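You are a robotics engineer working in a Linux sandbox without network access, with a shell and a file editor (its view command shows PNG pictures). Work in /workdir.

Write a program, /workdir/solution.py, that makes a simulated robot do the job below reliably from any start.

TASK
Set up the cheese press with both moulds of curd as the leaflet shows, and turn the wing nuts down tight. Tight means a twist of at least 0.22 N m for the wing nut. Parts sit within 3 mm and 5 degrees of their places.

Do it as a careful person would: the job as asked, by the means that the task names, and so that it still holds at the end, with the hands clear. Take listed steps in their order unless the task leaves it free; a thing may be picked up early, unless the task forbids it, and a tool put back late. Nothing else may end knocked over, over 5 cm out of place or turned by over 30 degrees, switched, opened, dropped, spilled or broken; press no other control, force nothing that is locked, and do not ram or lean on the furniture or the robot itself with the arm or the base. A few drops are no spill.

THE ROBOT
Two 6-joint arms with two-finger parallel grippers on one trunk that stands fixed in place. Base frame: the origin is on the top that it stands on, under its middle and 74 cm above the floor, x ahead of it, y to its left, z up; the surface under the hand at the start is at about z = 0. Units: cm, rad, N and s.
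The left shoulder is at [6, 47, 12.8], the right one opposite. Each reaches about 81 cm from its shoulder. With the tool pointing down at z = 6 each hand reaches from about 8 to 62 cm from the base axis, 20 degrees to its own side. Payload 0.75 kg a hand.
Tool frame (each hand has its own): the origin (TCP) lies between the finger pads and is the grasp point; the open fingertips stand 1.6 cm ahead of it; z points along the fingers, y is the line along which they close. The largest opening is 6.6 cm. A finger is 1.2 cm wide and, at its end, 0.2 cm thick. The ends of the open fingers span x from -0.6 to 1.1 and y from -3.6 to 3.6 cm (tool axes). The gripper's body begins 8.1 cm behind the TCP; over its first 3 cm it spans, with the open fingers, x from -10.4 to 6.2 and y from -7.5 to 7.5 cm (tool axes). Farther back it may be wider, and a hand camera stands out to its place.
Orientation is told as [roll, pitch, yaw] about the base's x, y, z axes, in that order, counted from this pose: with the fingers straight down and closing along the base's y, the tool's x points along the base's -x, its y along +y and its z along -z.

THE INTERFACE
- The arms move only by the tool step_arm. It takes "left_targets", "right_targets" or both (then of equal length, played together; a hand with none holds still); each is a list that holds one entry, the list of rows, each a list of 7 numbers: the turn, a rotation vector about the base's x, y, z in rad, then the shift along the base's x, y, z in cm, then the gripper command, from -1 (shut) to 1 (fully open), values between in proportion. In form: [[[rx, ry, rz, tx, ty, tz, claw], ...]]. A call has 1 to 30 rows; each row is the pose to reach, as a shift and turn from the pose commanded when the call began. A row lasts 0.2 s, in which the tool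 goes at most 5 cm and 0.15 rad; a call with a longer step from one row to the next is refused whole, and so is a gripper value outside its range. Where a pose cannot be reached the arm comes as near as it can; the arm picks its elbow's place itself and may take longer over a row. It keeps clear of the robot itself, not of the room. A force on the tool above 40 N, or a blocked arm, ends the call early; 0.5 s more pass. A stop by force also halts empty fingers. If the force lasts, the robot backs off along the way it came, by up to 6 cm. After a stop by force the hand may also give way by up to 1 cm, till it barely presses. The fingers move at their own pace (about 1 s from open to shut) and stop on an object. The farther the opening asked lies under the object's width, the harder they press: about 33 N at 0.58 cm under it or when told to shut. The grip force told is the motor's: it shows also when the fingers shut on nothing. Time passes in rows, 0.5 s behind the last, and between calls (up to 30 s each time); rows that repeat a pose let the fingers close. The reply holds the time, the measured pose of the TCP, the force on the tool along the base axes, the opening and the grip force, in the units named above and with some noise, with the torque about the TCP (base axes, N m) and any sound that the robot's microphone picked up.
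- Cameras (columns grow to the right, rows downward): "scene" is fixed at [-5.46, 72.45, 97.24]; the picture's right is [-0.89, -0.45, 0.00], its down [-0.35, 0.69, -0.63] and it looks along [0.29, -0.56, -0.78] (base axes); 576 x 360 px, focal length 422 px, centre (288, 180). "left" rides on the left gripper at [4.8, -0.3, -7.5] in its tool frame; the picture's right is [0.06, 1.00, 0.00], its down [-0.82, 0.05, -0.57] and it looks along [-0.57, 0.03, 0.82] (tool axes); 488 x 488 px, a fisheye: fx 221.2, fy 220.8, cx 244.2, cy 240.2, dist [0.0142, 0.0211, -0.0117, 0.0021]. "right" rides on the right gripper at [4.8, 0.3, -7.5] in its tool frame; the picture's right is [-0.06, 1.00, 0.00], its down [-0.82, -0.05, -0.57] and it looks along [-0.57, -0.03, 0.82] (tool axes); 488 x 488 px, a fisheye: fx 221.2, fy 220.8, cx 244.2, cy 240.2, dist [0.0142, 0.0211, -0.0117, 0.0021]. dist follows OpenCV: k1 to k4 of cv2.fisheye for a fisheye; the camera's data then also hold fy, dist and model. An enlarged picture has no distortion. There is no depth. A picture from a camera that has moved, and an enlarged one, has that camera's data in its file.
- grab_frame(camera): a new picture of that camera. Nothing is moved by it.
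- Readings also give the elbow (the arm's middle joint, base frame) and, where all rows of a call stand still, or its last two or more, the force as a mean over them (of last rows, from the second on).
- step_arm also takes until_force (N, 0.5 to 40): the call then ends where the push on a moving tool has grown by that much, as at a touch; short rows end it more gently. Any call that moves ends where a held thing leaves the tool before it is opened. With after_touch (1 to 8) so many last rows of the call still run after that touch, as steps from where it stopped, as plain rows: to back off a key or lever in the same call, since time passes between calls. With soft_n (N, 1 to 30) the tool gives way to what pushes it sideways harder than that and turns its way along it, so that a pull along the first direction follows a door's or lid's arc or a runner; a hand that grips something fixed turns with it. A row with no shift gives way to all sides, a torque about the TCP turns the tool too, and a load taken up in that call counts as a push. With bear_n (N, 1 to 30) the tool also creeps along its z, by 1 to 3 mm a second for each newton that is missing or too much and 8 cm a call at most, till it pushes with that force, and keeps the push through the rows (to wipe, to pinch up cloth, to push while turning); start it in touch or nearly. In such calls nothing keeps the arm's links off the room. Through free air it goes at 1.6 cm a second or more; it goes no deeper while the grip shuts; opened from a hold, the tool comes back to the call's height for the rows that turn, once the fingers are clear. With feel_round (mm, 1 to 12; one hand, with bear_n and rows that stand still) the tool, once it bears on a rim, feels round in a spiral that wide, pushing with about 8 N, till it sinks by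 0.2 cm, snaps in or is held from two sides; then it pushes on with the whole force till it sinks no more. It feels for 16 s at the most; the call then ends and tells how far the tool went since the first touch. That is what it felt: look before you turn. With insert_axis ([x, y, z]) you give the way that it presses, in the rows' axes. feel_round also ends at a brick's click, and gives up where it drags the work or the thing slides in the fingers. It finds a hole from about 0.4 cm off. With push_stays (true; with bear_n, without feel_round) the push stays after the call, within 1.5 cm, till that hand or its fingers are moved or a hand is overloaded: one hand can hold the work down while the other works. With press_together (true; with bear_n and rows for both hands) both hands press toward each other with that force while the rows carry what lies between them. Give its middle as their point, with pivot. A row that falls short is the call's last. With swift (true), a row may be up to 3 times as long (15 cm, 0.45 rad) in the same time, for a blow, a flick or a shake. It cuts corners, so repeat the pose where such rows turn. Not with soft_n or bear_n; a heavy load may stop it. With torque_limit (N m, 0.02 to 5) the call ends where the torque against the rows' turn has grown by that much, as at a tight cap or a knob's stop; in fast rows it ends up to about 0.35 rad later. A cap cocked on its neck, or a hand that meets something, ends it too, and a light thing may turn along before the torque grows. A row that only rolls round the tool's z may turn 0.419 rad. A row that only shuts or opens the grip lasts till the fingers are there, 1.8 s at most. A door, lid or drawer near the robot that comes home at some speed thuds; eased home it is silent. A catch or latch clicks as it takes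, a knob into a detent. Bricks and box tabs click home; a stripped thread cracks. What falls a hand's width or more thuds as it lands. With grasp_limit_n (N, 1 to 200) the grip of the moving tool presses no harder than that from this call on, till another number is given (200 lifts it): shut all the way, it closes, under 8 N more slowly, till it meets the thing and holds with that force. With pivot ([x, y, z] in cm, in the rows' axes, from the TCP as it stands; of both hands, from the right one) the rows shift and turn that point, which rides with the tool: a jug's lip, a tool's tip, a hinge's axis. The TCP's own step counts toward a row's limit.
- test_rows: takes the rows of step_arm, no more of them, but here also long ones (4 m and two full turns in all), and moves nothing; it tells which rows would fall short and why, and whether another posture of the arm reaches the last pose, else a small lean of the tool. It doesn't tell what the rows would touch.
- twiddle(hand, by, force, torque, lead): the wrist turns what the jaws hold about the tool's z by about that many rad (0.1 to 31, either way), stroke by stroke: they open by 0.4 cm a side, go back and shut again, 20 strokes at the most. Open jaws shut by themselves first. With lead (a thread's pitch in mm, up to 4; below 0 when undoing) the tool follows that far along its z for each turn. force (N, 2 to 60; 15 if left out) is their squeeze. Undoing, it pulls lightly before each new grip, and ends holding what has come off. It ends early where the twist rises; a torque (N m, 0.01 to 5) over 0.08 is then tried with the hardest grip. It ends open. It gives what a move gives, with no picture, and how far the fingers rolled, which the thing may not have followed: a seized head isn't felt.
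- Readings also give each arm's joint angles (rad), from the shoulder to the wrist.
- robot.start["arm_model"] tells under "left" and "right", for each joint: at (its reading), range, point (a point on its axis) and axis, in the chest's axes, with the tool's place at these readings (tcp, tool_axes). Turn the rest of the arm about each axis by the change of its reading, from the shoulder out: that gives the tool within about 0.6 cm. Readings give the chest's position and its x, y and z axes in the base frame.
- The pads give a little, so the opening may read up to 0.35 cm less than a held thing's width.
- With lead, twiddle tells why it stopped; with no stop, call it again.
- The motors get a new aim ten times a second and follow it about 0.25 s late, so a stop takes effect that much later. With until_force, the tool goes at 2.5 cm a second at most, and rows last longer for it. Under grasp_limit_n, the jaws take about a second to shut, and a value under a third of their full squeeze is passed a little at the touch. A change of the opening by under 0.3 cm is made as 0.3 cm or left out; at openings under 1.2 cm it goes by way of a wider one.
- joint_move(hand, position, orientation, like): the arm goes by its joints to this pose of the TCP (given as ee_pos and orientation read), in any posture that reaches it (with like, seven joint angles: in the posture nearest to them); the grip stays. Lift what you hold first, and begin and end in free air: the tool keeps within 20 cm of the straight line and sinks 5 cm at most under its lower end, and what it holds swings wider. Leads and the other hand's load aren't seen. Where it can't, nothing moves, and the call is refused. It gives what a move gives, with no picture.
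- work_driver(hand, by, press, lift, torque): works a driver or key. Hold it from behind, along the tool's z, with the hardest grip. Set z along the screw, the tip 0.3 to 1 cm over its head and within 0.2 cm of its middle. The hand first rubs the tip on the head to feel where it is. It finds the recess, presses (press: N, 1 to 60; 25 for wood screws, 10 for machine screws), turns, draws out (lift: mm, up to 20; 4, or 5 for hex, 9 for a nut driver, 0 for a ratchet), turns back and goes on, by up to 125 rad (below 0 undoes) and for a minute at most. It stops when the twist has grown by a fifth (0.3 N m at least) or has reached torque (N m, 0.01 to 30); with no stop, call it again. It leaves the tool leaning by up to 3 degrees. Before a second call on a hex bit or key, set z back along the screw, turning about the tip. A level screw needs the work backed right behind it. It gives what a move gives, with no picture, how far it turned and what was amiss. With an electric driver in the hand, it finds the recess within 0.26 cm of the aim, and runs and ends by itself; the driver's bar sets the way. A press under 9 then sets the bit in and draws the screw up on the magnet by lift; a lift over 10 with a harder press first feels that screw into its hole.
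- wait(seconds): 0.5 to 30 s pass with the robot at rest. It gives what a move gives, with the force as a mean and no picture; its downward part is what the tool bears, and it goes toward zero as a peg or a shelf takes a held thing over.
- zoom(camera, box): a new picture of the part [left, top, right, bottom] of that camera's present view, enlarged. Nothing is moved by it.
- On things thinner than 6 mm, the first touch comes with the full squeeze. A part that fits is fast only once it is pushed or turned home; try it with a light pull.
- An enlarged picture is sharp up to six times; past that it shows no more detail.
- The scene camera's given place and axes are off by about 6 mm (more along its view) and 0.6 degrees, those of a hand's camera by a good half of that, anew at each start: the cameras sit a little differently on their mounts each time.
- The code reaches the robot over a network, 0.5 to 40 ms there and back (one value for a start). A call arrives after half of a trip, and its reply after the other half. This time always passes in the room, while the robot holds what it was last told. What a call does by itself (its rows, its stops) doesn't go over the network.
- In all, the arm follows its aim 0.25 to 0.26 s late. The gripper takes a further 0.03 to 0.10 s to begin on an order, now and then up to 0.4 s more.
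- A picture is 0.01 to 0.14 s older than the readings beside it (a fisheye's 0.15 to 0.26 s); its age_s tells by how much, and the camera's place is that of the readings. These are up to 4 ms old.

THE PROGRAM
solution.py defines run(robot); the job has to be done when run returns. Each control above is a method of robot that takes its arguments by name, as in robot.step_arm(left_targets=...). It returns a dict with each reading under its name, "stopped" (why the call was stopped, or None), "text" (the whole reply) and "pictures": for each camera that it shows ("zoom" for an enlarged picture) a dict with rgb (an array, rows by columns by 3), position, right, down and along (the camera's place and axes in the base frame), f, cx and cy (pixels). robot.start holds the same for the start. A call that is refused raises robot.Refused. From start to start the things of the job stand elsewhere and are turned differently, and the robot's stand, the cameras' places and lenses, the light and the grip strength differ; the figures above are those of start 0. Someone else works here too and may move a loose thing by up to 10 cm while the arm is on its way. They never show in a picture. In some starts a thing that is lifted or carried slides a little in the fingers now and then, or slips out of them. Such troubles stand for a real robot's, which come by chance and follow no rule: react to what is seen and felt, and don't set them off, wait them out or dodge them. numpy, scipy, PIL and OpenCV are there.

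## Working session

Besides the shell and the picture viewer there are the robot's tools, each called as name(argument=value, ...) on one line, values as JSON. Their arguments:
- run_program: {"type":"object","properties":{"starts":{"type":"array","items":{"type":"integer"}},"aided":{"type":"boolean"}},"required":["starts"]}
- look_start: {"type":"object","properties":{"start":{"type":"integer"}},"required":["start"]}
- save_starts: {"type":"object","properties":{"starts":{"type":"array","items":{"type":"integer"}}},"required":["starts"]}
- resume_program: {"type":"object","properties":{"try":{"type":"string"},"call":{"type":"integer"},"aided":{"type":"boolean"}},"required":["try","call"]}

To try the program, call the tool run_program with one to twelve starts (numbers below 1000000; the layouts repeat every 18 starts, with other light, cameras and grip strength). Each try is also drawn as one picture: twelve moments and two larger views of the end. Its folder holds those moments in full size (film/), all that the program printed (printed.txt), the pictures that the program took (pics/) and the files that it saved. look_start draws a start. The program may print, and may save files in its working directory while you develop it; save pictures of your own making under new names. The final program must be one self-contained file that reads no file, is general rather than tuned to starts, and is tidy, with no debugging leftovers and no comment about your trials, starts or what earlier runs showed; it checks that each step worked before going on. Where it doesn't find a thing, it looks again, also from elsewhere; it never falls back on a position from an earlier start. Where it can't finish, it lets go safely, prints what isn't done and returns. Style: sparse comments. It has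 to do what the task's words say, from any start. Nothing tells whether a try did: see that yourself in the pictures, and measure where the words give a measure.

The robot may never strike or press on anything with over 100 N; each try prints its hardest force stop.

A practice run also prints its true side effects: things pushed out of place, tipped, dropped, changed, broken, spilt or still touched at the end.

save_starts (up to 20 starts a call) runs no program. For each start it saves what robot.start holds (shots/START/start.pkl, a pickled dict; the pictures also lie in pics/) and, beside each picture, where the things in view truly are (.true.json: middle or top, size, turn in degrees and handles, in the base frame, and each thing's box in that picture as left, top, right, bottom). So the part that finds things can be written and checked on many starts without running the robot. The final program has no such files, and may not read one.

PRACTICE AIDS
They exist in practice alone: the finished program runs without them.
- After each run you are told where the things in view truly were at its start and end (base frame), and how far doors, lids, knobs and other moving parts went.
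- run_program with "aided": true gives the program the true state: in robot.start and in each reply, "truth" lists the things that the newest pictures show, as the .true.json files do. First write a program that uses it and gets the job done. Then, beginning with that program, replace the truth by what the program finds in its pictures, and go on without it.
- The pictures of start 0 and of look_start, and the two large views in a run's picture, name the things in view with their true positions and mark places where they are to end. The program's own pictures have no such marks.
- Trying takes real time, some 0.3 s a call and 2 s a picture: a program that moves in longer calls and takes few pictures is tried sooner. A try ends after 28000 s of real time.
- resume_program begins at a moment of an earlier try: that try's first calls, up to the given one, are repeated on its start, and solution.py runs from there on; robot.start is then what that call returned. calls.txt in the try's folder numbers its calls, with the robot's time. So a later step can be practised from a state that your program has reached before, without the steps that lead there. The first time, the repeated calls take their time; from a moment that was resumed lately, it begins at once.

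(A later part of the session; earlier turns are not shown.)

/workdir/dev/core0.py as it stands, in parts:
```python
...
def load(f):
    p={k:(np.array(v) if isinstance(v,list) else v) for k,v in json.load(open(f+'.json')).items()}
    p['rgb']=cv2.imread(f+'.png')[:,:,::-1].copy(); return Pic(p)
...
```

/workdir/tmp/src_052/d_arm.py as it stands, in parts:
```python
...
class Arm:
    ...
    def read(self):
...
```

```bash
cd /workdir; cmp solution.py tmp/solution_052.py && echo same; ls runs/052_start241; head -5 runs/052_start241/calls.txt | cut -c1-250; for d in runs/052_*; do echo "$d: left-tool $(grep -c 'left the tool' $d/calls.txt) thud $(grep -c -i 'thud' $d/calls.txt) crack $(grep -c -i crack $d/calls.txt) refused $(grep -c -i refus $d/calls.txt)"; done; ls runs/052_start241/film | head -20; cat dev/slips.py | head -30
```

```text
same
calls.txt
film
film.png
pics
printed.txt
solution.py
1 0.8 s joint_move
2 3.6 s step_arm
3 4.3 s joint_move
4 5.7 s step_arm
5 6.4 s joint_move
runs/052_start241: left-tool 0 thud 0 crack 0 refused 0
runs/052_start242: left-tool 0 thud 0 crack 0 refused 0
runs/052_start243: left-tool 0 thud 0 crack 0 refused 0
runs/052_start244: left-tool 0 thud 0 crack 0 refused 0
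runs/052_start245: left-tool 0 thud 0 crack 0 refused 0
runs/052_start246: left-tool 0 thud 0 crack 0 refused 0
runs/052_start247: left-tool 0 thud 0 crack 0 refused 0
runs/052_start248: left-tool 0 thud 0 crack 0 refused 0
runs/052_start249: left-tool 0 thud 0 crack 0 refused 0
runs/052_start250: left-tool 0 thud 0 crack 0 refused 0
runs/052_start251: left-tool 0 thud 0 crack 0 refused 0
runs/052_start252: left-tool 0 thud 0 crack 0 refused 0
00_0s.png
01_36s.png
02_89s.png
03_132s.png
04_189s.png
05_272s.png
06_425s.png
07_582s.png
08_734s.png
09_866s.png
10_1071s.png
11_1198s.png
import sys,pickle,glob,numpy as np,re
for run in sorted(glob.glob(f'/workdir/runs/{sys.argv[1]}*')):
    try: L=pickle.load(open(run+'/log.pkl','rb'))
    except Exception: continue
    out=[]
    for n,name,k,r in L[1:]:
        h=[l for l in r.get('text','').split('\n') if l.startswith('heard')]
        if (r.get('stopped') and 'torque' not in r['stopped']) or h: out.append((n,(r.get('stopped') or '')[:64],h))
    print(run.split('/')[-1],out)
    for l in open(run+'/notes.txt'):
        m=re.match(r'\[(\d+)\] hold (.*?) ([\d.]+) ([\d.]+) \d+ \[(.*?)\] \[(.*?)\]',l)
        if m:
            a,d=[np.array(m[i].split(),float) for i in (5,6)]
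            if np.abs(a).max()>2.5 or np.abs(d).max()>0.25 or float(m[4])<0.6: print('   ',l.strip())
```

View /workdir/runs/052_start251/film.png

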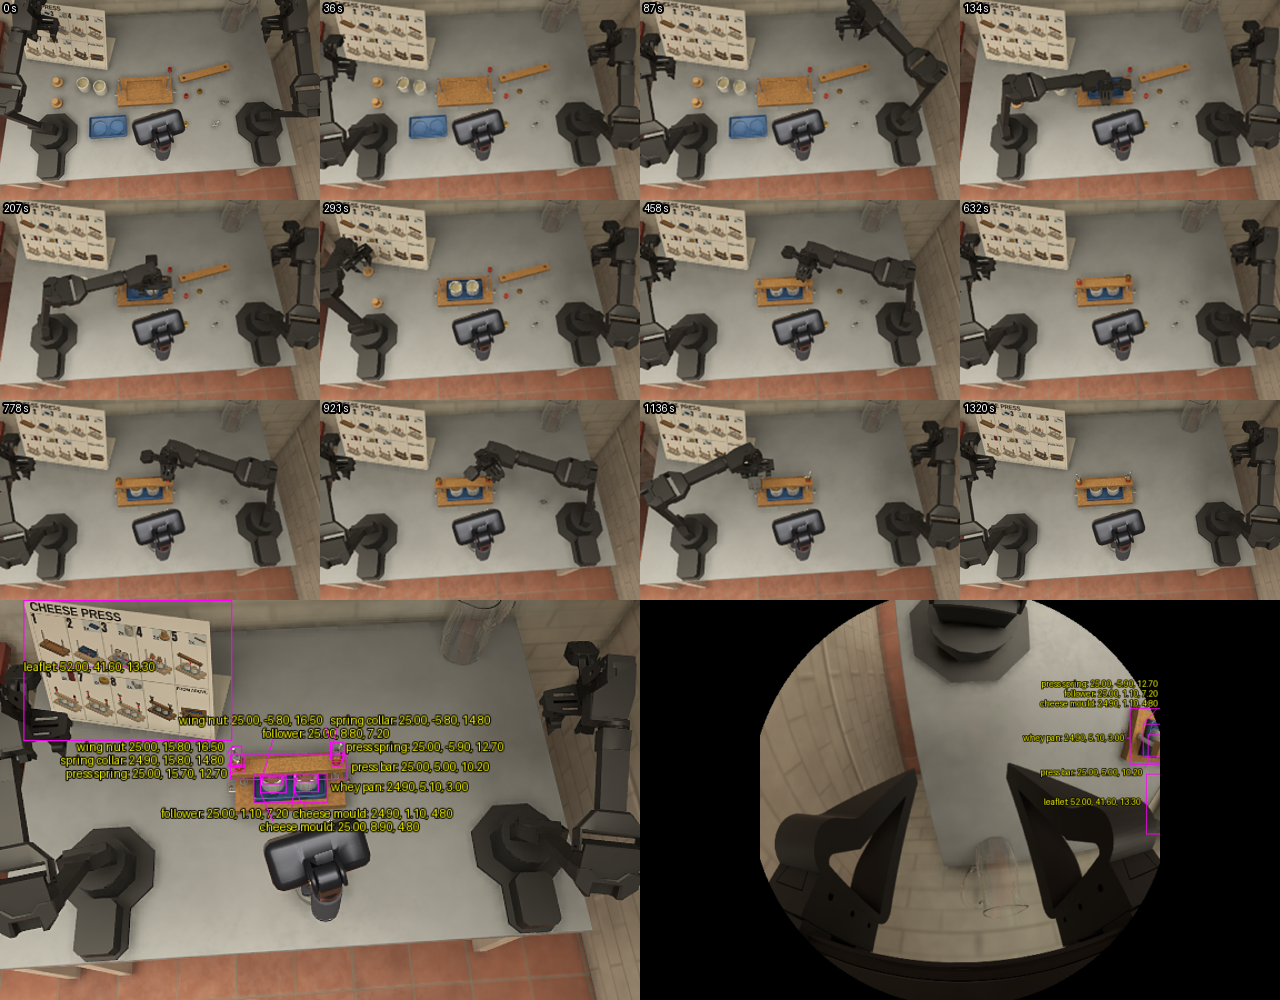

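```bash
cd /workdir && cat runs/052_*/calls.txt | sed -E 's/^[0-9]+ [0-9.]+ s //' | sort | uniq -c | sort -rn | head; sed -n 195,198p runs/051_start233/calls.txt; ls runs/052_start251/pics | wc -l; ls runs/052_start251/pics | head -6; for d in runs/052_*; do echo -n "$d "; grep -c stopped $d/calls.txt; done; python - <<'EOF'
import glob,pickle
n=k=0
for d in sorted(glob.glob('runs/051_*')):
    t=open(d+'/notes.txt').read(); L=pickle.load(open(d+'/log.pkl','rb'))
    s=sum('left the tool' in (r.get('stopped') or '') for *_,r in L)
    lost=s>0 or 'slipped out' in t
    n+=1;k+=lost
print(n,k)
EOF
```

```text
   7003 step_arm
    885 zoom
    825 grab_frame
    135 joint_move
195 245.8 s zoom
196 247.9 s step_arm
197 252.6 s step_arm
198 253.9 s step_arm
324
000_left.json
000_left.png
000_right.json
000_right.png
000_scene.json
000_scene.png
runs/052_start241 0
runs/052_start242 0
runs/052_start243 0
runs/052_start244 0
runs/052_start245 0
runs/052_start246 0
runs/052_start247 0
runs/052_start248 0
runs/052_start249 0
runs/052_start250 0
runs/052_start251 0
runs/052_start252 0
12 7
```

```bash
cd /workdir && ls runs/052_start251/pics | sed -n 7,16p; python - <<'EOF'
import glob,cv2,numpy as np,os,pickle
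for d in sorted(glob.glob('runs/051_*')):
    L=pickle.load(open(d+'/log.pkl','rb'))
    print(d,[n for n,_,_,r in L if 'left the tool' in (r.get('stopped') or '')], open(d+'/notes.txt').read().count('slipped out'))
S,C=80,20
ds=sorted(glob.glob('runs/052_*'))
for g in range(0,12,3):
    rows=[]
    for d in ds[g:g+3]:
        fs=sorted(glob.glob(d+'/pics/*zoom*.png'),key=lambda f:int(os.path.basename(f).split('_')[0]))
        ims=[cv2.resize(cv2.imread(f),(S,S),interpolation=cv2.INTER_AREA) for f in fs]
        ims+=[np.zeros((S,S,3),np.uint8)]*(-len(ims)%C)
        bar=np.zeros((18,S*C,3),np.uint8); cv2.putText(bar,d[-3:]+f' ({len(fs)})',(2,14),0,0.5,(255,255,255),1)
        rows+=[bar]+[np.hstack(ims[i:i+C]) for i in range(0,len(ims),C)]
    cv2.imwrite(f'tmp/zooms_{g}.png',np.vstack(rows))
EOF
```

```text
008_right.json
008_right.png
009_zoom.json
009_zoom.png
012_right.json
012_right.png
014_right.json
014_right.png
017_right.json
017_right.png
runs/051_start226 [582] 0
runs/051_start229 [476] 1
runs/051_start230 [] 0
runs/051_start231 [] 0
runs/051_start233 [89, 197, 342] 1
runs/051_start234 [327] 0
runs/051_start235 [] 0
runs/051_start236 [209] 0
runs/051_start237 [635, 697] 1
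runs/051_start238 [] 0
runs/051_start239 [486, 889] 0
runs/051_start240 [] 0
```

View /workdir/tmp/zooms_0.png

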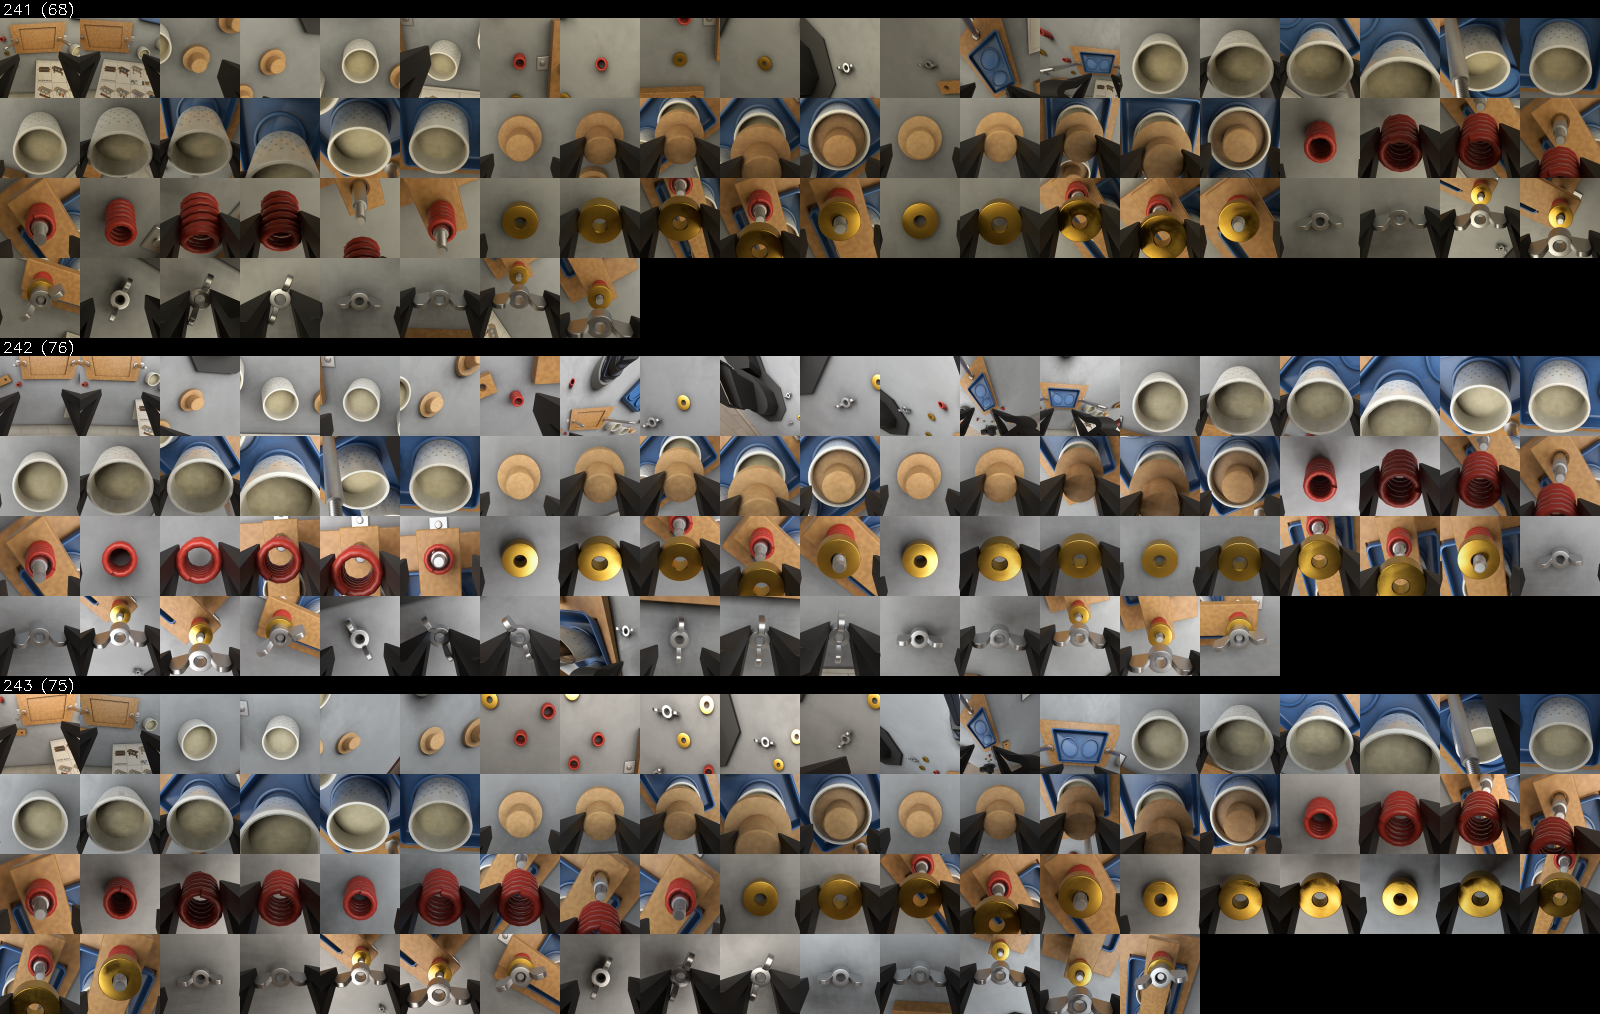

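View /workdir/tmp/zooms_3.png

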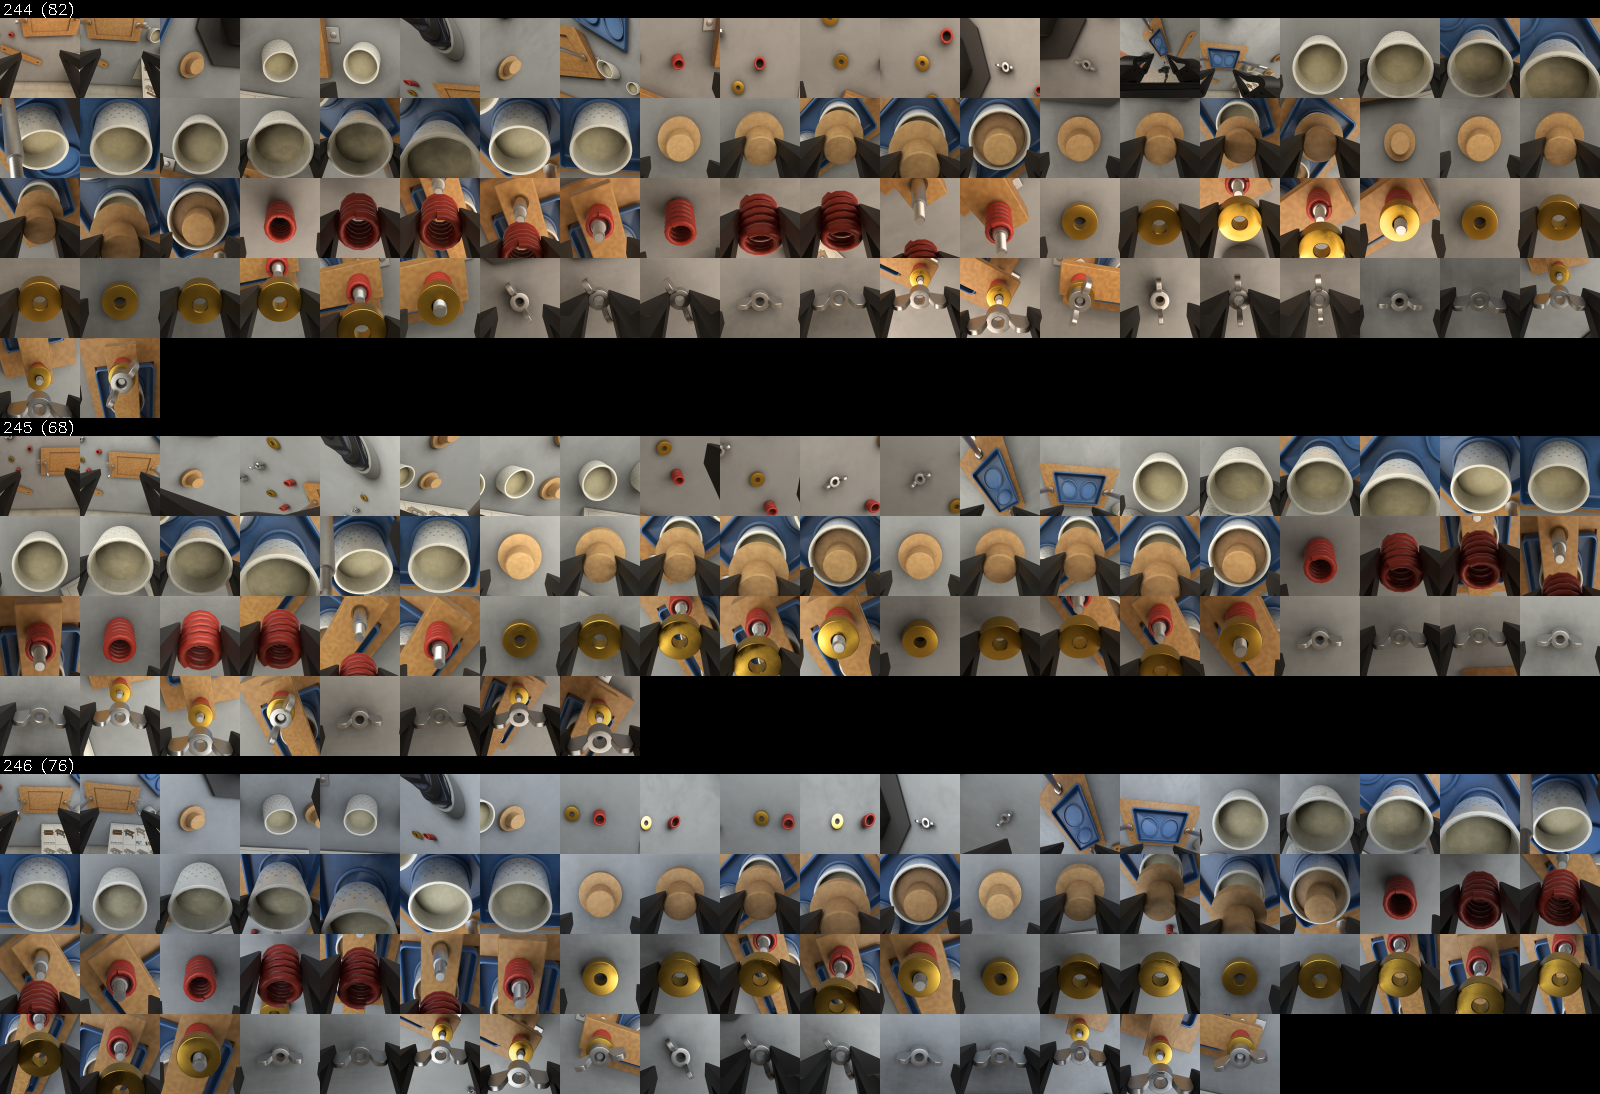

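View /workdir/tmp/zooms_6.png

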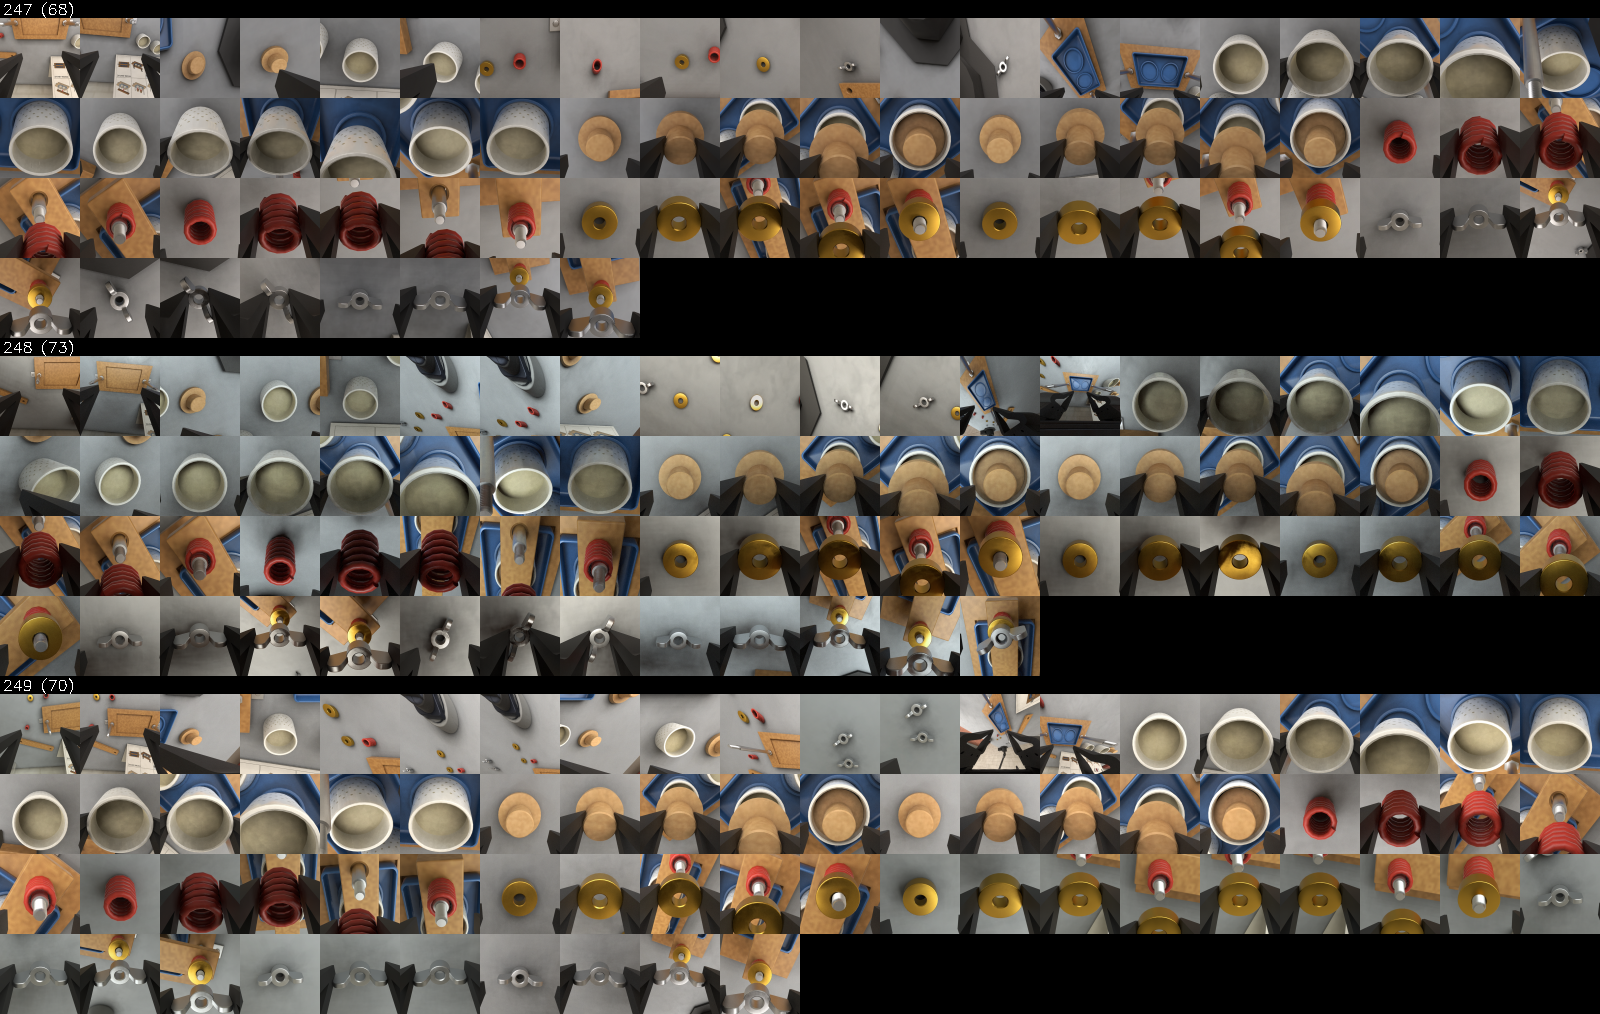

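View /workdir/tmp/zooms_9.png

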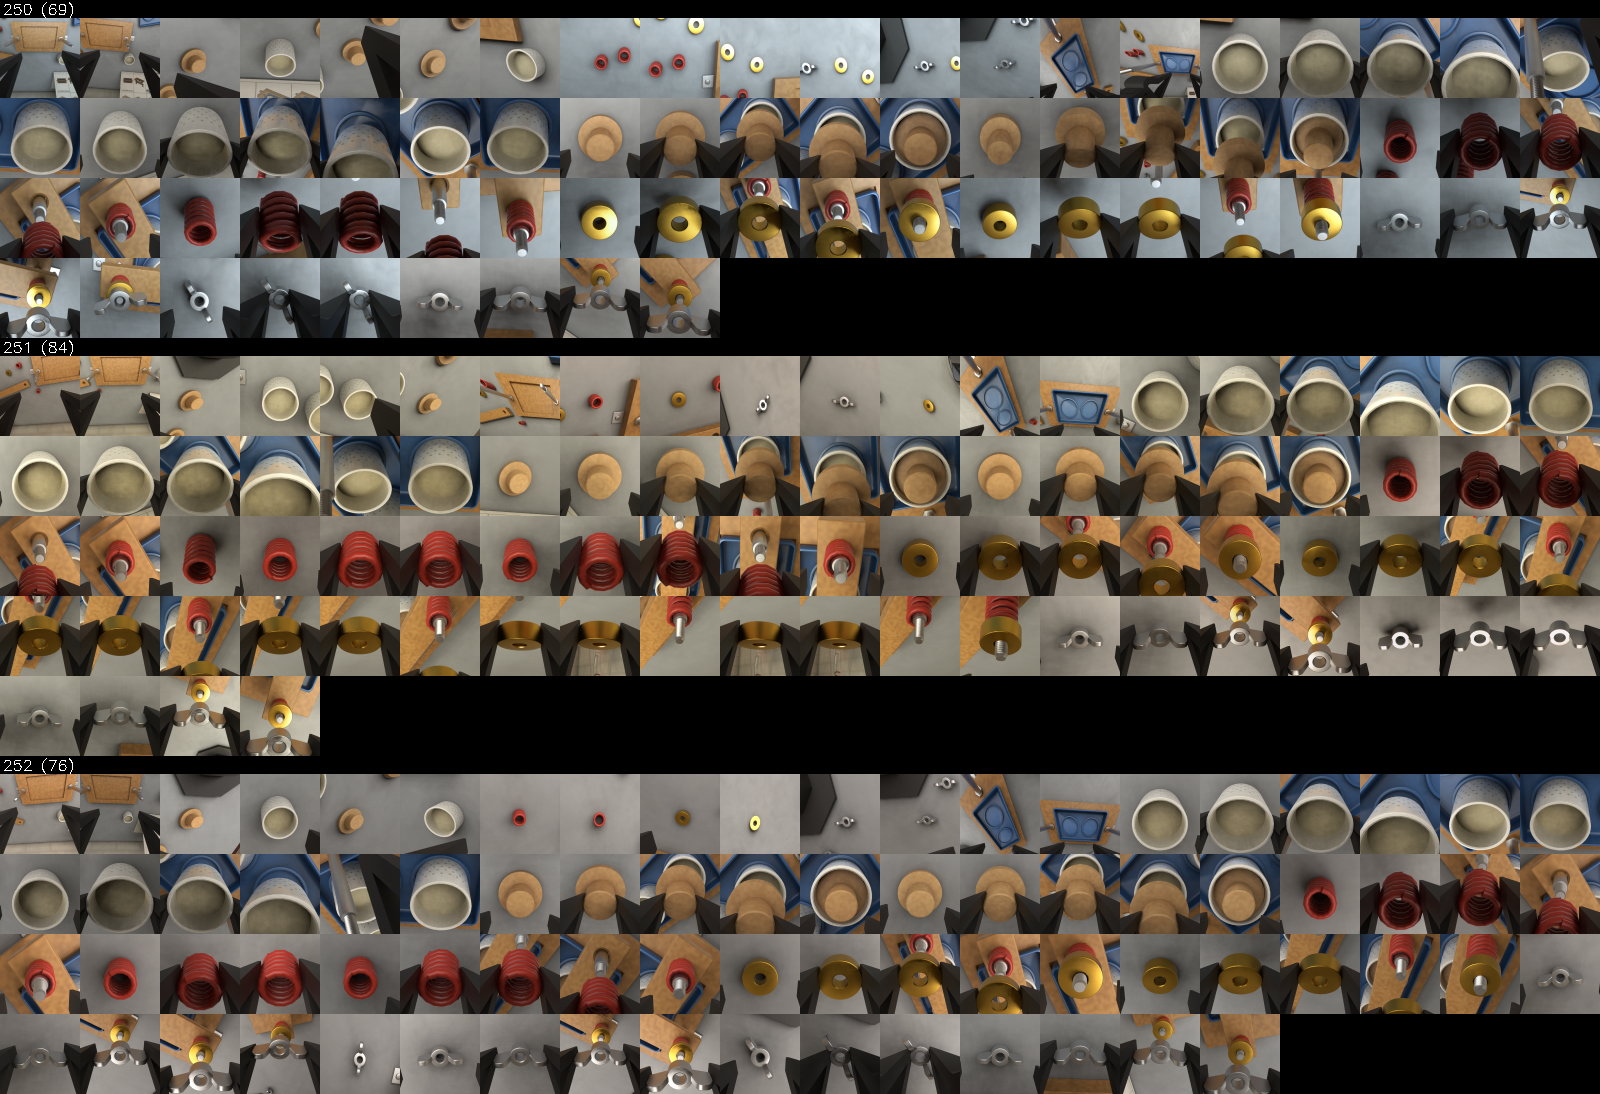

